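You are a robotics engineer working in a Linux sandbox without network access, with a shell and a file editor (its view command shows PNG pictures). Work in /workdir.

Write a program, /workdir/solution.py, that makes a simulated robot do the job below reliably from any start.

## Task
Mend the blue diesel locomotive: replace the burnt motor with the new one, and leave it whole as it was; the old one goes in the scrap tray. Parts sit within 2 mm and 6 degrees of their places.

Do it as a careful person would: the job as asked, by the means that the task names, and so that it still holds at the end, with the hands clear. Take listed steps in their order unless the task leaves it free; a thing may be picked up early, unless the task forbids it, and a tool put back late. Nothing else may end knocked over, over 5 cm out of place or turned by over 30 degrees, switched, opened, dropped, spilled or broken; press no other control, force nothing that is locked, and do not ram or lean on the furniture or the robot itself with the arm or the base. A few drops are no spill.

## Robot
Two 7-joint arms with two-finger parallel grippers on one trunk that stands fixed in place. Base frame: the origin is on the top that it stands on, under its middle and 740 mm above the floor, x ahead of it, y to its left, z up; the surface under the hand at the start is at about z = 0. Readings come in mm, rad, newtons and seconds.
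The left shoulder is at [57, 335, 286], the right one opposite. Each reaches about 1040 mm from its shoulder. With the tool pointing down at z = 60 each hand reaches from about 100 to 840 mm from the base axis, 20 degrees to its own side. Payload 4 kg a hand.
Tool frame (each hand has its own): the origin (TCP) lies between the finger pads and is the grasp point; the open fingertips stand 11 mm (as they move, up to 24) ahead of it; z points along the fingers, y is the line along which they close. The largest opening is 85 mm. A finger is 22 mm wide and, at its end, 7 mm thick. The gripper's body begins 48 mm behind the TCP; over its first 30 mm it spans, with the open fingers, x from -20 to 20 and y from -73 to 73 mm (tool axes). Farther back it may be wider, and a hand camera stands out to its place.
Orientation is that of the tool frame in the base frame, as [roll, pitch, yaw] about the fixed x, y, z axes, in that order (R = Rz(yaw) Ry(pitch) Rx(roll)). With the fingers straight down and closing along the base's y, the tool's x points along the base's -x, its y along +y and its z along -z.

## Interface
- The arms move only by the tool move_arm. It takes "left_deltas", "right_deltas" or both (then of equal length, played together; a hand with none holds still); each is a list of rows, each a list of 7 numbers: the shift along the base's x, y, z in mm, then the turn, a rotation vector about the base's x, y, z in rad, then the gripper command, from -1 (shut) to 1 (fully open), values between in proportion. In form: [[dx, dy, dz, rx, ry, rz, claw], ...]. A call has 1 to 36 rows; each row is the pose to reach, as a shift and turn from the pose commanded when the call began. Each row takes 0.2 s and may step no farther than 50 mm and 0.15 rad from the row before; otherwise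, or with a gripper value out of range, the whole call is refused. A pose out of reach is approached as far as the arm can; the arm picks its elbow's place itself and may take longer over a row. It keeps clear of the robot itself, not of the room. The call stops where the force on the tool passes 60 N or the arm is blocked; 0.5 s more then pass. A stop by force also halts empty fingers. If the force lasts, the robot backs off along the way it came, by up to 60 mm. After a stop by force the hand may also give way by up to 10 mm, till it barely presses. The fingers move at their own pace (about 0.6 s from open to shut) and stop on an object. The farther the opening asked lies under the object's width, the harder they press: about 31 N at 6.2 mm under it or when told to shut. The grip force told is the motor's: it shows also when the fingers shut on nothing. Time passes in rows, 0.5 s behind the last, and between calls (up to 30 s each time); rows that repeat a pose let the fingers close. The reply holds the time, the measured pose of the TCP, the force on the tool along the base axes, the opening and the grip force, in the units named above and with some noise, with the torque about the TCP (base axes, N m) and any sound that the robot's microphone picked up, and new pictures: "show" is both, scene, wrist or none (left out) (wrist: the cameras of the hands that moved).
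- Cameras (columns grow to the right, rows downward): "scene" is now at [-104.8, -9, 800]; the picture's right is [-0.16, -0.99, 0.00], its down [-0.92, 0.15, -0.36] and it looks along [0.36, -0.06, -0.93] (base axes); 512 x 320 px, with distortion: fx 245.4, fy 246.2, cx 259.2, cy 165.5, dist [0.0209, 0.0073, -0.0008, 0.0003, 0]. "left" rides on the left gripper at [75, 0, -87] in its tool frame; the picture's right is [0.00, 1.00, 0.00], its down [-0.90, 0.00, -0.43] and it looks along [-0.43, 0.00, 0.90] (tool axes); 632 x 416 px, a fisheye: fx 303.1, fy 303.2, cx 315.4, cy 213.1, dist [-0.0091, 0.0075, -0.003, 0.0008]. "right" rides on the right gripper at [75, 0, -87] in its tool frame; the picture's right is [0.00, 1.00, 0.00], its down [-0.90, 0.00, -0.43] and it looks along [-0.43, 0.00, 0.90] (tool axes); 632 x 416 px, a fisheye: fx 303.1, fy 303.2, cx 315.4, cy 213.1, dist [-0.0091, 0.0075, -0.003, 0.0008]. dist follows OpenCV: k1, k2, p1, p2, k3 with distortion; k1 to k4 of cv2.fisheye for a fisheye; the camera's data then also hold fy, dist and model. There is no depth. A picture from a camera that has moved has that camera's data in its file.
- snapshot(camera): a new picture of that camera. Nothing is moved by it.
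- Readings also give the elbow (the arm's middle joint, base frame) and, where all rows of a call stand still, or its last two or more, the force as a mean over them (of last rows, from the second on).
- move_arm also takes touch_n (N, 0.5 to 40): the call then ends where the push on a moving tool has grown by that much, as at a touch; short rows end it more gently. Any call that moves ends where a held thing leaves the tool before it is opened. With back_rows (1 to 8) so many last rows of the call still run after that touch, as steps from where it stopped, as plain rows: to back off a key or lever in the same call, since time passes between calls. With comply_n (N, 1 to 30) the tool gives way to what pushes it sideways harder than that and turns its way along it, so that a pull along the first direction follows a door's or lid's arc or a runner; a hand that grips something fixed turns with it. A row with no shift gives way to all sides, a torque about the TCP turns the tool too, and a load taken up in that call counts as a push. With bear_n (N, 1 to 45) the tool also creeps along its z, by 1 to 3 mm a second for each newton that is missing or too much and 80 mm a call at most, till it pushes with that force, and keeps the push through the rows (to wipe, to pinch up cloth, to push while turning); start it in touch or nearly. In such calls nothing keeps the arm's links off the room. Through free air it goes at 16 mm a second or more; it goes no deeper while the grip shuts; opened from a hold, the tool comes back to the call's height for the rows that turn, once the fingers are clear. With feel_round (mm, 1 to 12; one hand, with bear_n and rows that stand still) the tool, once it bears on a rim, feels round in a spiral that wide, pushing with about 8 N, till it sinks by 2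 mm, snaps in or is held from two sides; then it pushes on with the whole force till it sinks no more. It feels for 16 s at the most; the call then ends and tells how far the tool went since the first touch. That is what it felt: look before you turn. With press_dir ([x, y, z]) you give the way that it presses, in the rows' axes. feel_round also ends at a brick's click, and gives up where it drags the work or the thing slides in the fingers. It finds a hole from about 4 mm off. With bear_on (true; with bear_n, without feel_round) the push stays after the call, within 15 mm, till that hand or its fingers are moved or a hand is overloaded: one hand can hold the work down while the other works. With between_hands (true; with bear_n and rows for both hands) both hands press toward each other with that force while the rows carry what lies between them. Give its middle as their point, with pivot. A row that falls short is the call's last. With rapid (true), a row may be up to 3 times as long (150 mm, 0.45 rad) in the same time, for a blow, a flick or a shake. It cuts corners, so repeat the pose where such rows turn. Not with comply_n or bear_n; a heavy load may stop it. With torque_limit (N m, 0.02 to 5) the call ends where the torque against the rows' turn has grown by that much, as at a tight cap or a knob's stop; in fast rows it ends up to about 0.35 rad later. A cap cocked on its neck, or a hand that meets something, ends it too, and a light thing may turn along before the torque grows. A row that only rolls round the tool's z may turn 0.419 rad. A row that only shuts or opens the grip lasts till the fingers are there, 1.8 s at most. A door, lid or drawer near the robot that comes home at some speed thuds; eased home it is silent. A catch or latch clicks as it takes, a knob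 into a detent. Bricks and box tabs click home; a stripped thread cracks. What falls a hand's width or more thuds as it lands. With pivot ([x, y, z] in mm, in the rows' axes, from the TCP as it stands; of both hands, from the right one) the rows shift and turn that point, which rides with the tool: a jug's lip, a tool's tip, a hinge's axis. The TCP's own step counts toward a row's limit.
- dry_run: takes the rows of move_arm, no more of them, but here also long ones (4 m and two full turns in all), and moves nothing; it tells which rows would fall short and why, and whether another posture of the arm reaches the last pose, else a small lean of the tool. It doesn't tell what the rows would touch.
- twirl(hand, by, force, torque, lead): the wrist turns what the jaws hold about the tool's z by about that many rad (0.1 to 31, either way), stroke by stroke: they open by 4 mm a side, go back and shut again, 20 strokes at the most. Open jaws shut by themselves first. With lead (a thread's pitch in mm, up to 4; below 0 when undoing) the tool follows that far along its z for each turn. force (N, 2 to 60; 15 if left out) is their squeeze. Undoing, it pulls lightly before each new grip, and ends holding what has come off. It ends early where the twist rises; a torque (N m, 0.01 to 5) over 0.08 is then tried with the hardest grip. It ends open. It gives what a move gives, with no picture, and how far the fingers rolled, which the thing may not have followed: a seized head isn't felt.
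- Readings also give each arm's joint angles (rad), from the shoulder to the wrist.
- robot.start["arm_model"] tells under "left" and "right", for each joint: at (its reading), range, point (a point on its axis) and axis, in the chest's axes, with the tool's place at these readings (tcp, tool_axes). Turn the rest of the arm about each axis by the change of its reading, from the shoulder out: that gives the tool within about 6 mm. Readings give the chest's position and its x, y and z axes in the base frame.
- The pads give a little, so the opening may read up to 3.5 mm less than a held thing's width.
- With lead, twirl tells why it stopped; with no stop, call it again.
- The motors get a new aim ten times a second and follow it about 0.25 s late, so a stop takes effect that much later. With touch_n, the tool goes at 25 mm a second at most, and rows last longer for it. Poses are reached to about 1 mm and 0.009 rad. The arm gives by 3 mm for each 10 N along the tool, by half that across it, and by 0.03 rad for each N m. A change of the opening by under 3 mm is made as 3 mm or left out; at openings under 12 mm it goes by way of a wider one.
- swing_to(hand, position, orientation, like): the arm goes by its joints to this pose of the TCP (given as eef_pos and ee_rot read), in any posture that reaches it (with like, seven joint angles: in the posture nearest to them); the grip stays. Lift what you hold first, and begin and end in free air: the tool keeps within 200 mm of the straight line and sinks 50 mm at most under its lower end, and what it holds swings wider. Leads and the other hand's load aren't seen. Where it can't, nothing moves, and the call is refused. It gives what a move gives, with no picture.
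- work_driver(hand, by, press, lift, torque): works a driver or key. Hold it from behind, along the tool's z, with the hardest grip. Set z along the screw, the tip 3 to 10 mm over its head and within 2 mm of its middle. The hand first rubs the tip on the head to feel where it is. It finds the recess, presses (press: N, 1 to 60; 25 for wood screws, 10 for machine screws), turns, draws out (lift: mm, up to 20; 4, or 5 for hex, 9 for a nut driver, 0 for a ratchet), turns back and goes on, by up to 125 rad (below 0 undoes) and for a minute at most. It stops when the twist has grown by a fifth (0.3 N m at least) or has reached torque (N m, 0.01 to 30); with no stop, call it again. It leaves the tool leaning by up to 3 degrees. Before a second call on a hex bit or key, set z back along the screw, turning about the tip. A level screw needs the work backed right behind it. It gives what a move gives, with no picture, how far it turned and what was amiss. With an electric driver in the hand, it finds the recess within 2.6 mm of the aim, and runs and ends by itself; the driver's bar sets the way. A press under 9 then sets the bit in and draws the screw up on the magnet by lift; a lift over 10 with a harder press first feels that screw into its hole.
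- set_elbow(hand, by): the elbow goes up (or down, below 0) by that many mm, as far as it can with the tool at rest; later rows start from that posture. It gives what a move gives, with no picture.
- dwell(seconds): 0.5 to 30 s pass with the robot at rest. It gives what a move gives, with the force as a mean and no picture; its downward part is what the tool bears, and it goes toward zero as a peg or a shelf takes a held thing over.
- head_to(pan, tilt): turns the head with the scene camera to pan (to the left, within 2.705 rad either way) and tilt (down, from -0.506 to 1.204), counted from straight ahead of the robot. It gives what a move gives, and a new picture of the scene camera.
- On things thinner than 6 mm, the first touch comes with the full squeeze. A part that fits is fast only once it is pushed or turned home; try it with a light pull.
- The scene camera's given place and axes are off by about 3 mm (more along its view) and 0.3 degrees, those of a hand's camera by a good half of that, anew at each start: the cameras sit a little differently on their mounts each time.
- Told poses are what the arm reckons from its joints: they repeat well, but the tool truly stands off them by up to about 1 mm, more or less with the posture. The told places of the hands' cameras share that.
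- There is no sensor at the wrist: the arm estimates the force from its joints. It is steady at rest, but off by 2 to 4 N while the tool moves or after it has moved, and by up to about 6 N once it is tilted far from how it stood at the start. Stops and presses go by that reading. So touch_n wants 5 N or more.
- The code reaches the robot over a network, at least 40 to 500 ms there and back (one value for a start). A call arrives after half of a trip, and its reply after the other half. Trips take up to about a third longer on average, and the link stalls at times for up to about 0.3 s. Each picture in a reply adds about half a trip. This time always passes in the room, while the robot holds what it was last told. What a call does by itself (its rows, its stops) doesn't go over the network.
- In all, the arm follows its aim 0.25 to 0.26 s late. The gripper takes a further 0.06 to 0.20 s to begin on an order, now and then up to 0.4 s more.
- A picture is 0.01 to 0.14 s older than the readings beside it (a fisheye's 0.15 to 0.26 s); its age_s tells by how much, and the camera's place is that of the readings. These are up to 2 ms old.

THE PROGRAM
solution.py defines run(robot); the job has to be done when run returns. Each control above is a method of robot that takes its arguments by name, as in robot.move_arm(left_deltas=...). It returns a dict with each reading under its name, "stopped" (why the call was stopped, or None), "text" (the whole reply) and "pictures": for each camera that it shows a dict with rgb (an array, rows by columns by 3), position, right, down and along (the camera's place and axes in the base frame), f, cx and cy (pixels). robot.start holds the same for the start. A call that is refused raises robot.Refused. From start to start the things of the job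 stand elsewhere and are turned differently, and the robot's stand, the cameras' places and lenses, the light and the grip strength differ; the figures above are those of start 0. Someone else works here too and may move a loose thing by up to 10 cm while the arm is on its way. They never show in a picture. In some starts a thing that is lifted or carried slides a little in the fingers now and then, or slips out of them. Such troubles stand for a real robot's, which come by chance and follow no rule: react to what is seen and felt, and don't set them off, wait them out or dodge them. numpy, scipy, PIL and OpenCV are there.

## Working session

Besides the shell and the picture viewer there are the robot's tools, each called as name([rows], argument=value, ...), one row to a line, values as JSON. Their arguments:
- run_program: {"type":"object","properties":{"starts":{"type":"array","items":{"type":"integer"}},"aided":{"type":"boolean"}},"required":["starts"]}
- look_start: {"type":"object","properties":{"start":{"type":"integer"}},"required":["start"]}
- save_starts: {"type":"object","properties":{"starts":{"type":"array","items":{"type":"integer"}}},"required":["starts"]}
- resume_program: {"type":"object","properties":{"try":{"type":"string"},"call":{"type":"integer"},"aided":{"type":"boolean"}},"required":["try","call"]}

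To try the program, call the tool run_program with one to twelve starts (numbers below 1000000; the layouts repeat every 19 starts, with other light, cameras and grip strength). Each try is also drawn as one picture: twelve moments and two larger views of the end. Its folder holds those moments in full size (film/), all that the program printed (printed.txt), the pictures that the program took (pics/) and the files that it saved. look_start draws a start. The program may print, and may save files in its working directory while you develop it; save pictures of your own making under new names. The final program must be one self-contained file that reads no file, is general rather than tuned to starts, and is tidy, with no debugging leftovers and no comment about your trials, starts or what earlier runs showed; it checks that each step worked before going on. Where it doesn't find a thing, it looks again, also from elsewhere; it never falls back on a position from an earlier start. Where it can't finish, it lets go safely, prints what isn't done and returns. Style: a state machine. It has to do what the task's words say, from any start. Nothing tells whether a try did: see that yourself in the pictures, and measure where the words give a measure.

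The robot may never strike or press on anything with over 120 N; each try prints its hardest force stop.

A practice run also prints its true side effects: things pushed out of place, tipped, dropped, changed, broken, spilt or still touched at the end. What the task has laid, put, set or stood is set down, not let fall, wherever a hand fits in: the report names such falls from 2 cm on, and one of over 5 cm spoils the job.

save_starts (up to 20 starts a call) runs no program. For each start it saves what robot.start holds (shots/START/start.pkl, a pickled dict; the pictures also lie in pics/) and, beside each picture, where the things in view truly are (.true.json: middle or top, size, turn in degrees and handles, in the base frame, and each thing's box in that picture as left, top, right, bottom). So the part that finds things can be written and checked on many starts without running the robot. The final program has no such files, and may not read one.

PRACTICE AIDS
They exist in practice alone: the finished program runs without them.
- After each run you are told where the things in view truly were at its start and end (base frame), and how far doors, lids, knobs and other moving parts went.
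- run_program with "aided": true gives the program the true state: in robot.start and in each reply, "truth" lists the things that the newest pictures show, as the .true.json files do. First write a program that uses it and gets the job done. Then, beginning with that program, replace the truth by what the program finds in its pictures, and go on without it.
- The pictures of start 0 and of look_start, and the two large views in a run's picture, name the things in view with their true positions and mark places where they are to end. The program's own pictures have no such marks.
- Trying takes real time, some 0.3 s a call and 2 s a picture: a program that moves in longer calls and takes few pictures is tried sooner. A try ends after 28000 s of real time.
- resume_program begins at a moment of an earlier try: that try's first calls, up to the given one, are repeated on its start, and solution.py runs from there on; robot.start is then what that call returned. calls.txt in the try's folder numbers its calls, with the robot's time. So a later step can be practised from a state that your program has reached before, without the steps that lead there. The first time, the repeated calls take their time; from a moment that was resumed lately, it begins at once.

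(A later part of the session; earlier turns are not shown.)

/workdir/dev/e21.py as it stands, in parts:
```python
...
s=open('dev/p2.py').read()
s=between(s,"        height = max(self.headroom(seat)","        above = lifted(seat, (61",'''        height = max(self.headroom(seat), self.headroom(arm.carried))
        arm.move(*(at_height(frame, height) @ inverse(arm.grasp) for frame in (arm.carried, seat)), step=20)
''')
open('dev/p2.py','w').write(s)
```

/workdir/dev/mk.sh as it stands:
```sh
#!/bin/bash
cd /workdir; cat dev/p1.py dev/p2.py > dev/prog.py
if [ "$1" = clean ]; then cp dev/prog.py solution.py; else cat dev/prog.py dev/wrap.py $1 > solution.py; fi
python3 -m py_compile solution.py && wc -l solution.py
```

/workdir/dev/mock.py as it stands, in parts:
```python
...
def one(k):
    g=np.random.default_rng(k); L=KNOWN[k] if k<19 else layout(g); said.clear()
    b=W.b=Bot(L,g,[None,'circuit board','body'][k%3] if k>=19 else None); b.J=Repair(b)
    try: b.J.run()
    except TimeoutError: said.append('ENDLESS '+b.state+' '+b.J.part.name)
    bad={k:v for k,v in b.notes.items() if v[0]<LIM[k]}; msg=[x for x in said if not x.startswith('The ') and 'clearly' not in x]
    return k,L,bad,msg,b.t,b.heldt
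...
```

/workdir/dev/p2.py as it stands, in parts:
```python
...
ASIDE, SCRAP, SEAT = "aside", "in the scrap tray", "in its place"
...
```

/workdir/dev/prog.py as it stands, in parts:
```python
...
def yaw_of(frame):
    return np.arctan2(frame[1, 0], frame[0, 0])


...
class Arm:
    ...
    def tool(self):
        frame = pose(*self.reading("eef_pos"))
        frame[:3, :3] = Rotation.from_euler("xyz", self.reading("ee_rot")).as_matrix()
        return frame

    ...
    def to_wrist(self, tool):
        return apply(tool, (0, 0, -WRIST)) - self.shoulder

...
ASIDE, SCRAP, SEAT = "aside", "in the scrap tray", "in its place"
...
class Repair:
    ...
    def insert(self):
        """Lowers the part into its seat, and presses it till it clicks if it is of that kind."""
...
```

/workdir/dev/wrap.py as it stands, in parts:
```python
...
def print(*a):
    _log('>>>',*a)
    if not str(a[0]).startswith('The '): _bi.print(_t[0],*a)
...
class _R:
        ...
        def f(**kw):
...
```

```bash
cd /workdir; sed -n 420,900p dev/p2.py
```

```text
            ahead = facing(seat, arm.tool)
            stops = [ahead @ pose(-22, side * 50 * (part is self.body)) for side in BOTH]
            view = self.carry(facing(max(stops, key=self.elbow_room), seat))
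            if not arm.see_load():
                self.detour = True
                return self.carry_aside
            if not self.see_chassis(view):
                break
            if apart(self.seat(part), seat) < 8 and askew(self.seat(part), seat) < 0.08:
                return self.insert
        return self.lose_sight_of(self.chassis)

    def set_down(self):
        arm, part = self.arm, self.part
        arm.see_load()
        leeway = 22 if part.fallen else 10
        arm.move(lifted(self.target, -leeway) @ inverse(arm.grasp), step=3, touch_n=6)
        if arm.carried[2, 3] > self.target[2, 3] + leeway:
            self.taken.append(self.target)
            self.detour = True
            raise Trouble(f"the {part.name} met something before it was down")
        self.release(self.target[2, 3])
        return self.check

    def insert(self):
        """Lowers the part into its seat, and presses it till it clicks if it is of that kind."""
        arm, part = self.arm, self.part
        seat = self.seat(part)
        height = max(self.headroom(seat), self.headroom(arm.carried))
        arm.move(*(at_height(frame, height) @ inverse(arm.grasp) for frame in (arm.carried, seat)), step=20)
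        above = lifted(seat, (61 if part is self.body else 56) - part.seat_z)
        arm.look(above @ inverse(arm.grasp), step=10)
        if not arm.see_load():
            raise Trouble(f"the {part.name} has shifted in the fingers")
        arm.clicked = False
        arm.settle(above @ inverse(arm.grasp), 0.45)
        for _ in range(4):
            arm.move(lifted(seat, -6) @ inverse(arm.grasp), step=3, touch_n=6)
            if not self.coax():
                break
        if not self.found_its_way():
            raise Trouble(f"the {part.name} stands {self.gap():.1f} mm above its seat")
        return self.leave_seated if part in self.motors else self.press

    def press(self):
        arm = self.arm
        for _ in range(12):
            if arm.clicked or arm.push > 40:
                break
            arm.send([(0, 0, -2.5, 0, 0, 0)])
        if not arm.clicked:
            raise Trouble(f"the {self.part.name} didn't click")
        arm.send([(0, 0, max(arm.push, 0) / 2.6, 0, 0, 0)])
        return self.leave_seated

    def leave_seated(self):
        self.release(self.part.seat_z)
        self.part.seated = True
        return self.check

    def check(self):
        """Looks whether the part lies as it should, and goes on to the next step if so."""
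        arm, part = self.arm, self.part
        view = self.track_down(part, LOOK_Z - 25)
        if self.detour:
            self.detour, self.detours = False, self.detours + 1
            if self.detours > MOST_DETOURS:
                raise Hopeless(f"the {part.name} can't be put {self.goal}")
            return self.topple if part is self.new and self.held_on_side() else self.find
        if self.goal == SCRAP:
            if not self.recognise(view, self.scrap):
                self.track_down(self.scrap)
            done = self.in_scrap(part)
        elif self.goal == SEAT:
            done = self.sits_right(view)
        else:
            done = part.frame[2, 3] < 8
        if not done:
            part.seated, part.fallen = False, True
            raise Trouble(f"the {part.name} is not {self.goal}")
        print(f"The {part.name} is {self.goal}.")
        self.steps.pop(0)
        self.retries = 0
        return self.find if self.steps else self.finish

    def recover(self):
        """Gets the hand free after a setback, and picks the step up again."""
        arm = self.arm
        if arm is None:
            return self.survey if self.chassis.frame is None else self.find
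        if arm.load:
            rise = max(0, self.headroom(arm.carried) - arm.carried[2, 3])
            arm.look(lifted(arm.tool, rise), step=10)
            self.detour |= not arm.see_load() or self.retries % 3 == 0
            return self.carry_to_seat if self.goal == SEAT and not self.detour else self.carry_aside
        self.detour = False
        self.part.fallen |= self.retries >= 3 and not self.part.seated
        if arm.reading("grip_force") > 6:
            arm.set_fingers(min(arm.reading("width") + 10, OPEN))
        arm.move(at_height(arm.tool, max(arm.tool[2, 3], LOOK_Z - 25)), step=20)
        return self.find

    def finish(self):
        self.use(None)
        print("The locomotive is mended.")

    def give_up(self):
        """Sets down what the hand holds, takes the hand away and tells what is left to do."""
        arm = self.arm
        for action in (self.carry_aside, lambda: arm.move(lifted(arm.tool, -90), step=4, touch_n=6),
                       lambda: self.release(0)):
            try:
                if arm and arm.load:
                    action()
            except (Trouble, Hopeless, self.robot.Refused) as trouble:
                print(f"While letting go: {trouble}.")
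        try:
            self.use(None)
        except (Trouble, self.robot.Refused) as trouble:
            print(f"While withdrawing: {trouble}.")
        print("Not done: " + "; ".join(f"{part.name} {goal}" for part, goal in self.steps) + ".")

    # ------------------------------------------------------------------------------------------------ finding

    def head_views(self):
        """Pictures from the head, turned ever farther. They also renew the leaflet's place and the bare table."""
        self.use(None)
        for number, (pan, tilt) in enumerate(HEAD_POSES):
            view = View(self.robot.head_to(pan=pan, tilt=tilt)["pictures"]["scene"])
            if number == 0:
                self.bare = view.bare_room(self.cells, CELL)
            if number == 0 or self.leaflet.frame is None:
                score, frame = view.search(LEAFLET_LOOK, 0, (300, 700, -350, 350), 5)
                self.leaflet.frame = frame if score > 0.7 else self.leaflet.frame
            yield view

    def before_leaflet(self, xy):
        """Keeps searches off the leaflet, whose pictures look like the parts."""
        return self.leaflet_room(raised(xy, 0)) > 0

    def recognise(self, view, thing, centre=None, spread=150):
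        """Looks for a thing in a hand's picture, and notes its frame if it is there."""
        x, y = (thing.frame if centre is None else centre)[:2, 3]
        area = (x - spread, x + spread, y - spread, y + spread)
        best = (0.0, None)
        for z in ANY_LEVEL if thing.fallen else [thing.level]:
            score, frame = view.search(thing.look, z, area, 2, self.before_leaflet)
            if score > thing.look.enough:
                match, frame = view.measure(thing, frame)
                if match > (0.45 if score > 0.9 else 0.6) and score * match > best[0]:
                    best = (score * match, frame)
        if best[0]:
            thing.frame = best[1] if thing.frame is None else facing(best[1], thing.frame)
        return bool(best[0])

    def look_down_on(self, frame, z):
        arms = [self.arm] if self.arm else []
        self.use(min(arms + self.arms, key=lambda arm: apart(arm.within_reach(at_height(frame, z) @ DOWN), frame) > 70))
        arm = self.arm
        upright = at_height(flat(frame), z)
        same_way = askew(upright, arm.tool) < 0.3 and apart(upright, arm.tool) < 60
        tool = facing(upright, arm.tool if same_way else pose(yaw=arm.easy_yaw)) @ DOWN
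        way = arm.travel_to(arm.swerve(arm.within_reach(tool)))
        if arm.tool[2, 3] < LOOK_Z - 40:
            arm.move(at_height(arm.tool, LOOK_Z - 30))
        arm.opening = OPEN
        return arm.look(*way)

    def track_down(self, thing, z=LOOK_Z):
        """Finds a thing: where it was, then from higher up, then with the head, then all over the table."""
        if thing.frame is not None:
            for height, spread in ((z, 150), (WIDE_LOOK_Z, 220)):
                view = self.look_down_on(thing.frame, height)
                if self.recognise(view, thing, spread=spread):
                    return view
            thing.fallen = thing in self.parts and not thing.seated
        for view in self.head_views():
            score, frame = max((view.search(thing.look, level, WORKPLACE, 3, self.before_leaflet)
                                for level in (ANY_LEVEL if thing.fallen else [thing.level])), key=lambda found: found[0])
            if score > 0.8:
                view = self.look_down_on(frame, LOOK_Z)
                if self.recognise(view, thing, frame):
                    return view
                break
        for y in (-300, -100, 100, 300):
            place = pose(250, y, 0, np.pi / 2)
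            view = self.look_down_on(place, WIDE_LOOK_Z)
            if self.recognise(view, thing, place, 220):
                return view
        raise Hopeless(f"the {thing.name} can't be found")

    def see_chassis(self, view):
        """Measures the chassis past the load. Where the board is on, that stands in for it."""
        if self.board.seated:
            self.board.frame = self.chassis.frame @ inverse(self.board_play)
            found = self.recognise(view, self.board)
            self.chassis.frame = self.board.frame @ self.board_play
            return found
        match, frame = view.fit(CHASSIS_LOOK, self.chassis.frame, (3, 3, 1.5, 1e-3, 1e-3, 0.03))
        if match > 0.7:
            self.chassis.frame = frame
        return match > 0.7 or self.recognise(view, self.chassis)

    def lose_sight_of(self, thing):
        """The goal has moved out of sight or reach: lays the load aside and goes to look for it."""
        self.detour = True
        self.carry_aside()
        self.set_down()
        self.detour = False
        if thing is self.chassis and self.board.seated:
            self.track_down(self.board)
            self.chassis.frame = self.board.frame @ self.board_play
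        else:
            self.track_down(thing)
        raise Trouble(f"the {thing.name} was not where it had been")

    # ------------------------------------------------------------------------------------------------ judging

    def seat(self, part):
        return facing(lifted(self.chassis.frame, part.seat_z), part.frame)

    def gap(self):
        return self.arm.carried[2, 3] - self.part.seat_z

    def found_its_way(self):
        return self.arm.clicked or self.gap() < self.part.lead_in

    def resting(self, part):
        """The part's frame, at the height of what it rests on where that is known."""
        return at_height(flat(part.frame), max(part.frame[2, 3], 0) if part.fallen else part.level)

    def held_on_side(self):
        return self.arm.held_width < self.part.widths[0] - 2

    def in_scrap(self, part):
        ends = apply(part.frame, [(-30, 0, 0), (30, 0, 0)])[:, :2]
        return part.frame[2, 3] < 10 and not distance_to(self.scrap.frame, (126, 96), ends).any()

    def sits_right(self, view):
        """Compares the seated part with the chassis as the same picture shows it."""
        part = self.part
        if part is self.body:
            seat = self.seat(part)
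        else:
            along = 1e-3 if part is self.board else 3          # the board hides what marks the chassis lengthwise
            guess = lifted(part.frame, -part.seat_z) if part is self.board else self.chassis.frame
            match, frame = view.fit(CHASSIS_LOOK, flat(guess), (along, 3, along, 1e-3, 1e-3, 0.03))
            if match < 0.4 or apart(frame, self.chassis.frame) > 4:
                return False
            self.chassis.frame = frame
            seat = self.seat(part)
            if part is self.board:
                self.board_play = inverse(part.frame) @ frame
        return apart(part.frame, seat) < 2 and askew(part.frame, seat) < 0.06 and abs(part.frame[2, 3] - seat[2, 3]) < 4

    # ------------------------------------------------------------------------------------------------ planning

    def use(self, arm):
        if arm is not self.arm:
            if self.arm:
                self.arm.stow()
            self.arm = arm
            if arm:
                arm.deploy()

    def plan_grip(self):
        """Chooses arm and hold. A part that no arm can take all the way is laid aside between them."""
        part = self.part
        source = self.resting(part)
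        ends = {ASIDE: source, SEAT: self.seat(part),
                SCRAP: facing(at_height(self.scrap.frame, TRAY_FLOOR), source)}[self.goal]
        options = []
        for arm in self.arms:
            for lean in (0,) if part.seated else (0, 0.25, -0.25, 0.45, -0.45):
                for turn in (0, np.pi):
                    hold = (pose(z=part.grip_z - 23 + 11 * abs(lean), yaw=turn) @ twist(turn=(0, lean, 0))
                            @ pose(z=23) @ DOWN)
                    through = arm.reaches(ends @ hold, 40) and not (lean and self.goal == SEAT)
                    strain = max(abs(arm.strain(frame @ hold)) for frame in (source, ends))
                    cramped = self.tall_room(apply(source @ hold, HAND * (1, 0.6, 1))).min() < 3
                    cost = (100 * (not arm.reaches(source @ hold, 60)) + 30 * (strain > 2.2) + 10 * (not through)
                            + 15 * abs(lean) + 3 * cramped + (arm is not (self.arm or self.arms[0])) + strain / 10)
                    options.append((cost, arm, hold, through))
        _, arm, self.hold, through = min(options, key=lambda option: option[0])
        self.detour = not through
        return arm

    def leaflet_room(self, points):
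        """How far points lie from the leaflet, which leans back, and from the space behind it."""
        if self.leaflet.frame is None:
            return np.full(points.shape[:-1], np.inf)
        foot = points[..., :2] - 0.55 * points[..., 2:] * self.leaflet.frame[:2, 1]
        return distance_to(self.leaflet.frame @ pose(y=155), self.leaflet.size, foot)

    def tall_room(self, points):
        return np.min([self.leaflet_room(points)] + [distance_to(*foot, points[..., :2]) for foot in ROBOT_FEET], 0)

    def elbow_room(self, frame):
        return self.tall_room(at_height(frame, 0)[:3, 3])

    def headroom(self, frame):
        """The height at which the load clears what lies under it there."""
        load, chassis = self.arm.load, self.chassis.frame
        spine = apply(frame, np.linspace(-0.5, 0.5, 9)[:, None] * (load.size[0], 0, 0))[:, :2]
        between_blocks = abs((inverse(chassis) @ frame)[0, 3]) < 4 and askew(frame, chassis) < 0.1
        top = 36 if load in self.motors and between_blocks else 57 if self.board.seated else 52
        tall = [(chassis, (216, 44), top)] + [(self.body.frame, self.body.size, 36)] * (load is not self.body)
        near = [height for place, size, height in tall if distance_to(place, size, spine).min() < load.size[1] / 2 + 20]
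        return max([TRAY[2] + 1] + near) + load.sag + 12 * load.fallen

    def way(self, corners):
        """The load's frames from corner to corner, each no higher than the things on the way ask for."""
        arm, way = self.arm, [at_height(corners[0], 0)]
        for start, end in zip(corners, corners[1:]):
            turn = arm.strain(end @ inverse(arm.grasp)) - arm.strain(start @ inverse(arm.grasp))
            count = int(max(apart(start, end) / 20, abs(turn) / 0.08)) + 1
            way += [pose(*(start[:2, 3] + (end - start)[:2, 3] * share), 0, yaw_of(start) + turn * share)
                    for share in np.arange(1, count + 1) / count]
        way[1:-1] = [arm.swerve(at_height(frame, 28) @ inverse(arm.grasp)) @ arm.grasp for frame in way[1:-1]]
        needs, steps = np.array([self.headroom(frame) for frame in way]), np.arange(len(way))
        return [at_height(frame, (needs - 10 * np.maximum(abs(steps - i) - 1, 0)).max()) for i, frame in enumerate(way)]

    def carry(self, goal):
        """Carries the load over a place and looks. A motor goes along a side of the stand where that is lower."""
        arm, chassis = self.arm, self.chassis.frame
        start = arm.carried
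        ways = [self.way([start, goal])]
        heading = yaw_of(min(start, goal, key=lambda frame: apart(frame, chassis)))
        for side in BOTH if arm.load in self.motors else ():
            spots = [apply(chassis, (np.clip((inverse(chassis) @ end)[0, 3], -140, 140), side * 66, 0))
                     for end in (start, goal)]
            corners = [pose(*spot, heading) for spot in spots]
            way = self.way([start, *corners, goal])
            if all(arm.reaches(frame @ inverse(arm.grasp)) and self.elbow_room(frame) > 55 for frame in way[1:-1]):
                ways.append(way)
        way = min(ways, key=lambda way: sum(frame[2, 3] - 25 for frame in way))
        return arm.look(*[frame @ inverse(arm.grasp) for frame in way], step=25)

    def floor_room(self, points):
        """How far points on the table lie from anything but the load."""
        others = [(thing.frame, thing.size) for thing in (self.chassis, self.scrap, self.spares, *self.parts)
                  if thing is not self.part and thing.frame is not None] + [(frame, self.part.size) for frame in self.taken]
        xy = points[:, :2]
        i, j = np.clip(np.rint((xy - self.cells[0, 0]) / CELL), 0, np.array(self.bare.shape) - 1).astype(int).T
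        return np.min([self.bare[i, j] + 4, self.tall_room(points) - 8] + [distance_to(*it, xy) for it in others], 0)

    def free_spot(self):
        """A nearby place on the bare table with room for the load and the hand, and a clear way to it."""
        arm, part = self.arm, self.part
        start, places = at_height(flat(arm.carried), 0), raised(grid(125, 480, -440, 440, 8), 0).reshape(-1, 3)

        def in_reach(some, wrists):
            out = np.linalg.norm((wrists - some.shoulder)[:, :2], axis=1)
            return (out > REACH[0] + 10) & (out < REACH[1] - 30)

        shifts, spine = places - start[:3, 3], np.linspace(-0.5, 0.5, 9) * (part.size[0] - 20)
        shared = np.all([in_reach(some, places) for some in self.arms], 0)
        handy = shared * (30 if self.detour else 4) - 0.06 * np.linalg.norm(shifts, axis=1)
        if self.goal == SCRAP:
            handy -= 0.08 * self.detours * np.linalg.norm(places - self.scrap.frame[:3, 3], axis=1)
        options = []
        for turn in np.radians((0, -20, 20, -40, 40, -60, 60, -80, 80)):
            if abs(arm.strain(arm.tool) + turn) > max(1.1, abs(arm.strain(arm.tool))):
                continue
            turned = start @ pose(yaw=turn)
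            margins = [self.floor_room(shifts + apply(turned, (x, 0, 0))) - part.size[1] / 2 - 14 for x in spine]
            margins += [self.floor_room(places) - 48]
            margins += [self.tall_room(shifts + apply(turned, (x, 0, 100))) - 20 for x in (-85, 85)]
            margins += [self.tall_room(shifts * share + apply(start @ pose(yaw=turn * share), (x, 0, 0))) - need
                        for share in (0.25, 0.5, 0.75) for x, need in ((spine[0], 10), (0, 45), (spine[-1], 10))]
            wrists = shifts + apply(turned @ inverse(start) @ arm.tool, (0, 0, -WRIST))
            margin = np.where(in_reach(arm, wrists), np.min(margins, 0), -99)
            merit = np.interp(margin, (-99, -8, -7, 14, 40), (-9999, -999, -10, 20, 30)) + handy - 2 * abs(turn)
            i = merit.argmax()
            options.append((merit[i], margin[i], pose(*shifts[i]) @ turned))
        _, margin, spot = max(options, key=lambda option: option[0])
        if margin < -14:
            raise Hopeless(f"there is no room to lay the {part.name} down")
        return spot

    # ------------------------------------------------------------------------------------------------ handling

    def coax(self):
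        """Leans on a part that has stopped short, so that its lead-in can take it. Tells whether it is sinking."""
        arm, before = self.arm, self.gap()
        for _ in range(3):
            if self.found_its_way() or arm.push > 12:
                break
            arm.send([(0, 0, -2.5, 0, 0, 0)])
        return not self.found_its_way() and self.gap() < before - 2.5

    def stroke(self, spot, length):
        """Bears on the part's top with the shut fingers, and draws it along the spot's y axis."""
        arm = self.arm
        tool = facing(spot, arm.tool) @ DOWN
        arm.move(at_height(arm.tool, max(arm.tool[2, 3], spot[2, 3] + 60)))
        arm.opening = 0
        arm.move(at_height(tool, arm.tool[2, 3]), hold=3)
        if arm.move(at_height(tool, 27), step=3, touch_n=6):
            arm.move(lifted(arm.tool, -1.5))
            arm.send([np.r_[spot[:3, 1] * done, 0, 0, 0] for done in np.arange(0, length + 1, 2)], bear_n=4)

    def release(self, level):
        arm, part = self.arm, self.arm.load
        part.frame, part.level, part.fallen = at_height(flat(arm.carried), level), level, False
        arm.load = None
        arm.set_fingers(part.widths[0] + 14)
        arm.move(arm.tool @ pose(z=-part.size[2] - 8), step=12)


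def run(robot):
    Repair(robot).run()
```

```bash
cd /workdir; cat dev/mock.py; cat dev/wrap.py; cat dev/sl.py
```

```text
"""kinematic mock: runs the real state machine on random layouts, checks reach and clearances"""
import sys,pickle; sys.path.insert(0,'dev')
import prog; from prog import *
np.set_printoptions(precision=0,suppress=True,linewidth=200)
SZ=[(270,70),(130,100),(130,100),(420,193)]
def P(a): return pose(a[0],a[1],0,np.radians(a[2]))
def rim(F,s): 
    t=np.linspace(-.5,.5,21); o=np.ones(21)*.5
    return apply(F,np.c_[np.r_[t,t,o,-o]*s[0],np.r_[o,-o,t,t]*s[1],np.zeros(84)])[:,:2]
def gaps(L): return np.array([min(distance_to(P(L[i]),SZ[i],rim(P(L[j]),SZ[j])).min(),distance_to(P(L[j]),SZ[j],rim(P(L[i]),SZ[i])).min()) for i,j in((0,1),(0,2),(0,3),(1,3),(2,3))]+[min(distance_to(f,s,rim(P(L[i]),SZ[i])).min() for f,s in ROBOT_FEET) for i in range(3)])
KNOWN=pickle.load(open('dev/layouts.pkl','rb')); MIN=np.min([gaps(L) for L in KNOWN.values()],0)
def layout(g):
    while True:
        s=[g.uniform(140,365),g.uniform(-70,120),-90+np.clip(g.normal(0,28),-58,58)]
        L=[s,[g.uniform(205,370),s[1]-g.uniform(230,318),g.uniform(-112,-65)],[g.uniform(205,370),s[1]+g.uniform(212,300),g.uniform(-112,-62)],[g.uniform(410,575),s[1]+g.uniform(-106,106),g.uniform(-108,-74)]]
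        if (gaps(L)>=0.8*MIN).all() and distance_to(P(s),SZ[0],np.zeros(2))>76: return L
def box(lo,hi,n=(3,3,2)): return np.stack(np.meshgrid(*[np.linspace(a,b,k) for a,b,k in zip(lo,hi,n)]),-1).reshape(-1,3)
class W: pass
class Refused(Exception): pass
class Bot:
    Refused=Refused
    def __init__(s,L,g,move):
        s.g=g; s.L=L; s.move=move; c=P(L[0])
        s.F={'body':lifted(c,29),'circuit board':lifted(c,47),'burnt motor':lifted(c,29),'new motor':lifted(P(L[1]),4),'chassis':c,'scrap tray':P(L[2]),'leaflet':P(L[3])}
        s.tool={'left':pose(480,256,270,np.pi)@DOWN,'right':pose(495,-225,243,np.pi)@DOWN}; s.w={'left':85.,'right':85.}
        s.held=None; s.t=0; s.notes={}; s.f=0; s.start=s.reply(); s.heldt=0
    def reply(s,**k):
        r={'stopped':None,'pictures':{c:c for c in('left','right','scene')},**k}
        for n,T in s.tool.items():
            r.update({n+'_eef_pos':T[:3,3].copy(),n+'_ee_rot':Rotation.from_matrix(T[:3,:3]).as_euler('xyz'),n+'_width':s.w[n],n+'_grip_force':30*bool(s.held and s.held[0]==n),n+'_force':[0,0,s.f]})
        return r
    def head_to(s,**k): return s.reply()
    def swing_to(s,hand,position,orientation,like):
        s.tool[hand]=pose(*position); s.tool[hand][:3,:3]=Rotation.from_euler('xyz',orientation).as_matrix(); s.t+=3; return s.reply()
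    def support(s,p,F):
        if apart(F,s.F['chassis'])<4: return p.seat_z
        return 4 if min(apart(F,P(s.L[1])),apart(F,P(s.L[2])))<30 else 0
    def note(s,k,v):
        if s.state!='survey' and v<s.notes.get(k,(1e9,))[0]: s.notes[k]=(round(v),s.state,s.J.part.name[:5] if s.J.steps else '')
    def clear(s,n,T):
        h=s.w[n]/2; pts={'hand':apply(T,np.vstack([box((-11,h,-20),(11,h+9,22)),box((-11,-h-9,-20),(11,-h,22)),box((-20,-h-31,-48),(20,h+31,-20)),box((55,-20,-105),(95,20,-70)),box((-40,-40,-300),(40,40,-80),(3,3,4))]))}
        if s.held:
            p=s.held[1]; pts['load']=apply(s.F[p.name],box((-p.size[0]/2,-p.size[1]/2,0),(p.size[0]/2,p.size[1]/2,p.size[2]),(13,2,2)))
        def d(F,size,z,q): return np.hypot(distance_to(F,size,q[:,:2]),np.maximum(q[:,2]-z,0)).min()
        for k,q in pts.items():
            l=apply(inverse(s.F['leaflet']),q); s.note(k+'-leaflet',np.hypot(np.maximum(abs(l[:,0])-210,0),np.maximum((-89-l[:,1])*.866+l[:,2]*.5,0)).min())
            s.note(k+'-feet',min(np.hypot(np.maximum(np.hypot(*q[:,:2].T)-50,0),np.maximum(q[:,2]-40,0)).min(),d(pose(),(154,50),125,q),d(pose(-20),(80,60),900,q),*[np.linalg.norm(q[:,:2]-(60,y),axis=1).min()-50 for y in(335,-335)]))
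            if k=='load' and s.state not in('grip','lift','insert','press','leave_seated'):
                pass
                if s.state.startswith('carry'):
                    s.note('load-chassis',d(s.F['chassis'],(210,35),36 if apart(T,s.F['chassis'])<60 and 'motor' in p.name else 52,q))
            for o in s.J.parts:
                if o is not s.J.part if s.J.steps else 0:
                    if apart(s.F[o.name],s.F['chassis'])>4: s.note(k+'-parked',d(s.F[o.name],o.size,s.F[o.name][2,3]+o.size[2],q))
            if s.state in('set_down','carry_aside') and apart(T,s.F['chassis'])>40 and apart(T,s.F['scrap tray'])>30:
                s.note(k+'-stand/trays',min(d(P(s.L[i]),SZ[i],z,q) for i,z in((0,25),(1,16),(2,16))))
    def move_arm(s,show=None,touch_n=None,bear_n=None,**k):
        (key,rows),=k.items(); n=key.split('_')[0]; T0=s.tool[n].copy(); out={}; s.t+=0.9+0.3*bool(show); last=np.zeros(6)
        assert len(rows)<=36
        if s.t>1500: raise TimeoutError
        for r in rows:
            r=np.array(r); assert np.linalg.norm(r[:3]-last[:3])<=50 and (Rotation.from_rotvec(r[3:6])*Rotation.from_rotvec(last[3:6]).inv()).magnitude()<=0.15; last=r
            T=twist(T0[:3,3]+r[:3],r[3:6]); T[:3,:3]=T[:3,:3]@T0[:3,:3]; s.t+=0.2; s.heldt+=0.2*bool(s.held)
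            arm=[a for a in s.J.arms if a.name==n][0]; R=np.linalg.norm(arm.to_wrist(T))
            s.note('near',R-233); s.note('far',742-R); s.note('strain',170-np.degrees(abs(arm.strain(T))) if T[2,3]<200 else 99)
            if R<233 or R>742: break
            o=(r[6]+1)/2*85
            if s.held and s.held[0]==n:
                p=s.held[1]
                if o>p.widths[0]: s.held=None
                else:
                    F=T@s.held[2]; z=s.support(p,F)
                    if F[2,3]<z-0.3:
                        T=lifted(T,z-F[2,3]); out['stopped']='touch' if touch_n else None
                        if not touch_n: out['heard']='snap'
                    s.F[p.name]=T@s.held[2]
            elif s.J.steps:
                p=s.J.part; G=inverse(T)@s.F[p.name]
                if o<p.widths[0] and apart(T,s.F[p.name])<14 and G[2,3]<p.size[2]+24: s.held=(n,p,G)
            s.w[n]=s.held[1].widths[0] if s.held and s.held[0]==n else o
            s.tool[n]=T; s.clear(n,T)
            if out.get('stopped'): break
        if s.move and s.state=='grip' and s.J.part.name==s.move and not s.J.part.seated and not s.held and show:
            p=s.J.part; s.move=None
            for _ in range(200):
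                a,d=s.g.uniform(0,6.3),s.g.uniform(40,100); F=pose(d*np.cos(a),d*np.sin(a))@s.F[p.name]; q=rim(F,p.size)
                if min([distance_to(P(l),z,q).min() for l,z in zip(s.L,SZ)]+[distance_to(f,z,q).min() for f,z in ROBOT_FEET]+[distance_to(s.F[o.name],o.size,q).min() for o in s.J.parts if o is not p])>12 and F[0,3]>60: s.F[p.name]=F; break
        return s.reply(**out)
NAME={id(BODY_LOOK):'body',id(BOARD_LOOK):'circuit board',id(NEW_LOOK):'new motor',id(BURNT_LOOK):'burnt motor',id(CHASSIS_LOOK):'chassis',id(SCRAP_LOOK):'scrap tray',id(LEAFLET_LOOK):'leaflet'}
class V(prog.View):
    def __init__(s,*a): pass
    def search(s,look,z,area,step,allowed=None):
        F=W.b.F[NAME[id(look)]]; ok=area[0]<F[0,3]<area[1] and area[2]<F[1,3]<area[3] and abs(F[2,3]-z)<8
        return float(ok),facing(F,pose(yaw=-np.pi/2))
    def fit(s,look,guess,doubt=None):
        F=facing(W.b.F[NAME[id(look)]],guess); return (0.9,F) if apart(F,guess)<12 else (0.1,guess)
    def bare_room(s,cells,step):
        return np.min([distance_to(P(l),z,cells) for l,z in zip(W.b.L,SZ)]+[np.minimum(470-abs(cells[...,1]),cells[...,0]-60).clip(0)+20],0)
prog.View=V; Arm.gauge_camera=lambda s:None
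said=[]; prog.print=lambda x:said.append(x)
for _n in 'survey find grip lift carry_aside carry_to_scrap carry_to_seat set_down insert press leave_seated check recover finish give_up'.split():
    def _w(f=getattr(Repair,_n),n=_n):
        def g(s): W.b.state=n; return f(s)
        return g
    setattr(Repair,_n,_w())
LIM={'near':5,'far':5,'strain':0,'hand-leaflet':6,'load-leaflet':6,'load-feet':4,'hand-feet':1,'load-chassis':5,'hand-parked':3,'load-parked':5,'hand-stand/trays':3,'load-stand/trays':3}
def one(k):
    g=np.random.default_rng(k); L=KNOWN[k] if k<19 else layout(g); said.clear()
    b=W.b=Bot(L,g,[None,'circuit board','body'][k%3] if k>=19 else None); b.J=Repair(b)
    try: b.J.run()
    except TimeoutError: said.append('ENDLESS '+b.state+' '+b.J.part.name)
    bad={k:v for k,v in b.notes.items() if v[0]<LIM[k]}; msg=[x for x in said if not x.startswith('The ') and 'clearly' not in x]
    return k,L,bad,msg,b.t,b.heldt
if __name__=='__main__':
    R=[one(k) for k in range(int(sys.argv[1]),int(sys.argv[2]))]
    for k,L,bad,msg,t,h in R:
        if bad or msg: print(k,np.array(L).round().astype(int).tolist() if len(sys.argv)>3 else '',bad,msg[:2],msg[-1:] if len(msg)>2 else '')
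    print('gaps',MIN,'time',np.mean([r[4] for r in R]).round(),'held',np.mean([r[5] for r in R]).round(1))


# ======== DEV WRAPPER
import pickle as _pk, traceback as _tb, builtins as _bi
np.set_printoptions(precision=1,suppress=True,linewidth=200)
_f=open('log.txt','w'); _T={}; _N=[0]; _J=[None]; _t=[0]
def _log(*a): _bi.print(*a,file=_f,flush=True)
def print(*a):
    _log('>>>',*a)
    if not str(a[0]).startswith('The '): _bi.print(_t[0],*a)
_NAMES={'body':'locomotive body','chassis':'diesel chassis','scrap tray':'diesel scrap'}
def _tf(n):
    t=_T.get(_NAMES.get(n,n))
    if not t: return None
    return pose(*t.get('centre',t.get('top'))[:2],0 if n in('chassis','scrap tray') else t['foot_top_z'][0],np.radians(t['yaw']))
def _e(n,F):
    G=_tf(n)
    if G is None or F is None: return ''
    D=inverse(G)@facing(F,G); return f'{n}:err{np.r_[D[:3,3],np.degrees(yaw_of(D))]}'+(f" TILT{_T[_NAMES.get(n,n)]['tilt']}" if _T[_NAMES.get(n,n)].get('tilt',0)>2 else '')
class _R:
    def __init__(s,r): s._r=r; s.start=r.start; s.Refused=r.Refused
    def __getattr__(s,k):
        def f(**kw):
            J=_J[0]; r=None
            if _DROP and k=='move_arm' and J.arm and J.arm.load and J.arm.load.name.split()[0]==_DROP[0][0] and _S[0] in _DROP[0][1] and kw.get('show') and len(kw[J.arm.name+'_deltas'])>3:
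                _,_,share,kick=_DROP.pop(0); key=J.arm.name+'_deltas'; rows=[list(x) for x in kw[key]]; i=min(int(share*len(rows)),len(rows)-3); rows=rows[:i+3]; c=rows[0][6]
                for x in rows[i:]: x[6]=2*(J.arm.held_width+8)/85-1
                s._r.move_arm(**{key:rows}); r=s._r.move_arm(**{key:[[0,0,0,0,0,0,c]]*2},show='wrist'); r['stopped']='TEST the held thing left the tool'; _log('   TEST DROP')
            r=r or getattr(s._r,k)(**kw); _t[0]=r.get('t',_t[0])
            held=J.arm.load.name if J.arm and J.arm.load else None
            for t in r.get('truth',[]):
                if 'size' not in t: continue
                o=_T.get(t['name']); _T[t['name']]=t; c=lambda t:np.array(t.get('centre',t.get('top')))
                if o and t['name']!=_NAMES.get(held,held) and np.abs(c(t)-c(o)).max()>2.5: _log('   MOVED',_t[0],c(o),o['yaw'],'->',t['name'],c(t),t['yaw'],t.get('tilt'))
            ex=[l for l in r['text'].split('\n') if not l.startswith(('left_','right_','chest','head','t:','left joints','right joints','truth')) and 'changed by as much' not in l]
            if ex: _log('   ',_t[0],k,ex)
            if J.arm and k=='move_arm' and J.arm.load and (_S[0] in('insert','press') and not kw.get('show') or 'touch_n' in kw):
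                a=J.arm; old=a.reply; a.reply=r
                D=inverse(J.seat(a.load) if _S[0] in('insert','press') else J.target if J.target is not None else np.eye(4))@a.carried
                _log('      ',_t[0],'off',np.r_[D[:3,3],np.degrees(yaw_of(D))],'F',r[a.name+'_force'],'touch' if r['stopped'] else ''); a.reply=old
            for cam,p in r.get('pictures',{}).items():
                _N[0]+=1; p=dict(p,read={k:v for k,v in r.items() if k!='pictures'},cam=cam,T=dict(_T))
                _pk.dump(p,open(f"{_N[0]:02d}_{_S[0]}_{J.steps[0][0].name.split()[0] if J.steps else ''}.pkl",'wb'))
            return r
        return f
_S=['']; _DROP=[]
def _state(name):
    f=getattr(Repair,name)
    def g(s):
        _S[0]=name
        try: return f(s)
        finally:
            a=s.arm; p=s.steps[0][0] if s.steps else s.body
            x=f'{a.name[0]} tcp{a.tool[:3,3]} ' if a else ''
            if a and a.load: x+=f'grasp{a.grasp[:3,3]} pitch{np.degrees(a.grasp[0,2]):.1f} w{a.reading("width")} g{a.reading("grip_force")} '+_e(p.name,a.carried)
            elif name in('find','survey'): x+=_e(p.name,p.frame)
            if name=='carry_to_seat': x+=' '+_e('chassis',s.chassis.frame)
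            if name=='check': x+=str(_T.get(_NAMES.get(_P[0],_P[0])))
            if name=='survey': x+=_e('new motor',s.new.frame)
            _P[0]=p.name
            _log(_t[0],name,f'pic{_N[0]}',x,'DETOUR' if s.detour else '')
    setattr(Repair,name,g)
_P=['']
for _n in 'survey find grip drag_clear topple lift carry_aside carry_to_scrap carry_to_seat set_down insert press leave_seated check recover finish give_up right_it'.split():
    if hasattr(Repair,_n): _state(_n)
_fit=View.fit
def _fit2(s,look,guess,doubt=LYING):
    m,F=_fit(s,look,guess,doubt)
    if m<0.8: _log('      weak fit',[k for k,v in globals().items() if v is look][0],round(m,2),f'pic{_N[0]}',F[:3,3])
    return m,F
View.fit=_fit2
_gc=Arm.gauge_camera
def _gc2(s):
    o=s.camera_shift; _gc(s)
    if np.abs(o-s.camera_shift).max()>0.3: _log('   camera',s.name,s.camera_shift)
Arm.gauge_camera=_gc2
def run(robot):
    for t in robot.start.get('truth',[]):
        if 'size' in t: _T[t['name']]=t
    J=_J[0]=Repair(_R(robot))
    try: J.run()
    except Exception: _log(_tb.format_exc()); _bi.print(_tb.format_exc()[-600:])
    _bi.print('left:',len(J.steps),'t',_t[0])
import sys,re,glob
for d in sorted(glob.glob(f'runs/{sys.argv[1]}_*')):
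    out=[];g0=None
    for l in open(d+'/log.txt'):
        m=re.match(r'([\d.]+) (\w+) pic(\d+) (\w) tcp\[.*?\] grasp\[(.*?)\] pitch(\S+) w(\S+) g(\S+) ?(\w*)',l)
        if m:
            g=list(map(float,m[5].split()))+[float(m[6])]
            if m[2]!='grip' and g0 and (max(abs(a-b) for a,b in zip(g,g0))>1.8): out.append(f"{m[1]} {m[2]} {m[9]} {[round(a-b,1) for a,b in zip(g,g0)]}")
            g0=g
        elif 'left the tool' in l or 'MOVED' in l or 'thud' in l: out.append(l.strip()[:130])
    print(d,*out,sep='\n   ')
```

```bash
cd /workdir; cat > dev/m1.py <<'EOF'
import sys; sys.path.insert(0,'dev')
import mock; from mock import *
k=int(sys.argv[1])
for _n in 'find grip carry_aside carry_to_seat set_down check'.split():
    def _w(f=getattr(Repair,_n),n=_n):
        def g(s):
            r=f(s)
            if s.steps and s.part.name==sys.argv[2] and s.goal==SEAT and s.detours<4: print(n,s.arm.name,s.arm.tool[:3,3],round(np.degrees(yaw_of(s.arm.tool))),'part',s.part.frame[:3,3],round(np.degrees(yaw_of(s.part.frame))),'detour',s.detour,'R',round(np.linalg.norm(s.arm.to_wrist(s.arm.tool))))
            return r
        return g
    setattr(Repair,_n,_w())
r=one(k); print(np.array(r[1]).round(),r[2],r[3])
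EOF
OMP_NUM_THREADS=1 python3 dev/m1.py 1009 'circuit board'; OMP_NUM_THREADS=1 python3 dev/m1.py 934 'circuit board'
```

```text
check left [171.  -8. 105.] -70 part [189. 304.   0.] -90 detour False R 383
find right [201. 304. 130.] 90 part [189. 304.   0.] -90 detour False R 672
find right [202. 362. 130.] 90 part [175. 381.   0.] -90 detour True R 727
grip right [175. 375.  29.] 90 part [175. 381.   0.] -90 detour True R 645
carry_aside right [221. 386.  57.] 90 part [175. 381.   0.] -90 detour True R 668
set_down right [221. 382.  46.] 90 part [221. 392.   0.] -90 detour True R 663
check right [214. 359. 105.] 90 part [221. 392.   0.] -90 detour False R 722
find right [213. 354. 130.] 90 part [221. 392.   0.] -90 detour True R 722
grip right [221. 386.  29.] 90 part [221. 392.   0.] -90 detour True R 666
carry_aside right [205. 378.  57.] 90 part [221. 392.   0.] -90 detour True R 657
set_down right [205. 374.  46.] 90 part [205. 384.   0.] -90 detour True R 651
check right [200. 361. 105.] 90 part [205. 384.   0.] -90 detour False R 722
find right [199. 357. 130.] 90 part [205. 384.   0.] -90 detour True R 722
grip right [205. 378.  29.] 90 part [205. 384.   0.] -90 detour True R 654
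carry_aside right [205. 378.  57.] 90 part [205. 384.   0.] -90 detour True R 657
set_down right [205. 374.  46.] 90 part [205. 384.   0.] -90 detour True R 651
check right [200. 361. 105.] 90 part [205. 384.   0.] -90 detour False R 722
find right [199. 357. 130.] 90 part [205. 384.   0.] -90 detour True R 722
grip right [205. 378.  29.] 90 part [205. 384.   0.] -90 detour True R 654
carry_aside right [205. 378.  57.] 90 part [205. 384.   0.] -90 detour True R 657
set_down right [205. 374.  46.] 90 part [205. 384.   0.] -90 detour True R 651
[[ 153.   -8.  -70.]
 [ 251. -311.  -83.]
 [ 298.  248. -111.]
 [ 435.   84. -106.]] {} ["Stopping: the circuit board can't be put in its place.", 'Not done: circuit board in its place; body in its place.']
check right [214. 100. 105.] 77 part [125. 176.   0.] -103 detour False R 479
find right [125. 176. 130.] 77 part [125. 176.   0.] -103 detour False R 538
find right [125. 208. 130.] 77 part [ 60. 208.   0.] -103 detour False R 568
grip right [ 60. 208.  27.] 77 part [ 60. 208.   0.] -103 detour False R 546
carry_to_seat right [209.  79.  90.] 77 part [ 60. 208.   0.] -103 detour False R 454
[[ 214.  100. -103.]
 [ 275. -157.  -84.]
 [ 207.  326.  -93.]
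 [ 501.  164.  -80.]] {'hand-feet': (-20, 'carry_to_seat', 'circu')} []
```

```bash
cd /workdir; cat dev/ed.py; python3 - <<'EOF'
import re
p='dev/p2.py'; s=open(p).read()
old='''        if self.goal == SCRAP:
            handy -= 0.08 * self.detours * np.linalg.norm(places - self.scrap.frame[:3, 3], axis=1)
'''
new='''        if self.detour:
            goal = self.scrap if self.goal == SCRAP else self.chassis
            handy -= 0.08 * self.detours * np.linalg.norm(places - goal.frame[:3, 3], axis=1)
'''
assert old in s; open(p,'w').write(s.replace(old,new))
EOF
dev/mk.sh; OMP_NUM_THREADS=1 python3 dev/m1.py 1009 'circuit board'; nproc; for i in 0 1 2 3; do OMP_NUM_THREADS=1 timeout 500 python3 dev/mock.py $((1100+i*100)) $((1200+i*100)) > /tmp/m$i.txt 2>&1 & done; wait; cat /tmp/m?.txt | cut -c1-220
```

```text
def rep(s,a,b,n=1):
    assert s.count(a)==n,(s.count(a),a); return s.replace(a,b)
def between(s,a,b,new):
    i=s.index(a); j=s.index(b,i); return s[:i]+new+s[j:]
1248 solution.py
check left [171.  -8. 105.] -70 part [189. 304.   0.] -90 detour False R 383
find right [201. 304. 130.] 90 part [189. 304.   0.] -90 detour False R 672
find right [202. 362. 130.] 90 part [175. 381.   0.] -90 detour True R 727
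grip right [175. 375.  29.] 90 part [175. 381.   0.] -90 detour True R 645
carry_aside right [221. 386.  57.] 90 part [175. 381.   0.] -90 detour True R 668
set_down right [221. 382.  46.] 90 part [221. 392.   0.] -90 detour True R 663
check right [214. 359. 105.] 90 part [221. 392.   0.] -90 detour False R 722
find right [213. 354. 130.] 90 part [221. 392.   0.] -90 detour True R 722
grip right [221. 386.  29.] 90 part [221. 392.   0.] -90 detour True R 666
carry_aside right [285. 106.  57.] 90 part [221. 392.   0.] -90 detour True R 434
set_down right [285. 102.  46.] 90 part [285. 112.   0.] -90 detour True R 429
check right [285. 112. 105.] 90 part [285. 112.   0.] -90 detour False R 517
find right [285. 112. 130.] 90 part [285. 112.   0.] -90 detour False R 523
grip right [285. 112.  27.] 90 part [285. 112.   0.] -90 detour False R 503
carry_to_seat right [160. -29.  90.] 110 part [285. 112.   0.] -90 detour False R 342
[[ 153.   -8.  -70.]
 [ 251. -311.  -83.]
 [ 298.  248. -111.]
 [ 435.   84. -106.]] {} []
2
1123  {'hand-feet': (0, 'grip', 'circu')} [] 
gaps [41. 18. 19. 22. 30.  0. 43. 34.] time 208.0 held 49.1
1255  {'hand-feet': (-3, 'carry_to_seat', 'circu')} [] 
1265  {'hand-feet': (0, 'grip', 'body')} [] 
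1291  {'hand-feet': (-13, 'grip', 'circu')} [] 
gaps [41. 18. 19. 22. 30.  0. 43. 34.] time 208.0 held 49.5
1322  {'hand-feet': (0, 'grip', 'body')} [] 
gaps [41. 18. 19. 22. 30.  0. 43. 34.] time 209.0 held 49.5
1445  {'hand-feet': (0, 'grip', 'body')} [] 
1447  {'hand-feet': (0, 'grip', 'circu')} [] 
1466  {'hand-feet': (0, 'grip', 'body')} [] 
gaps [41. 18. 19. 22. 30.  0. 43. 34.] time 207.0 held 49.5
```

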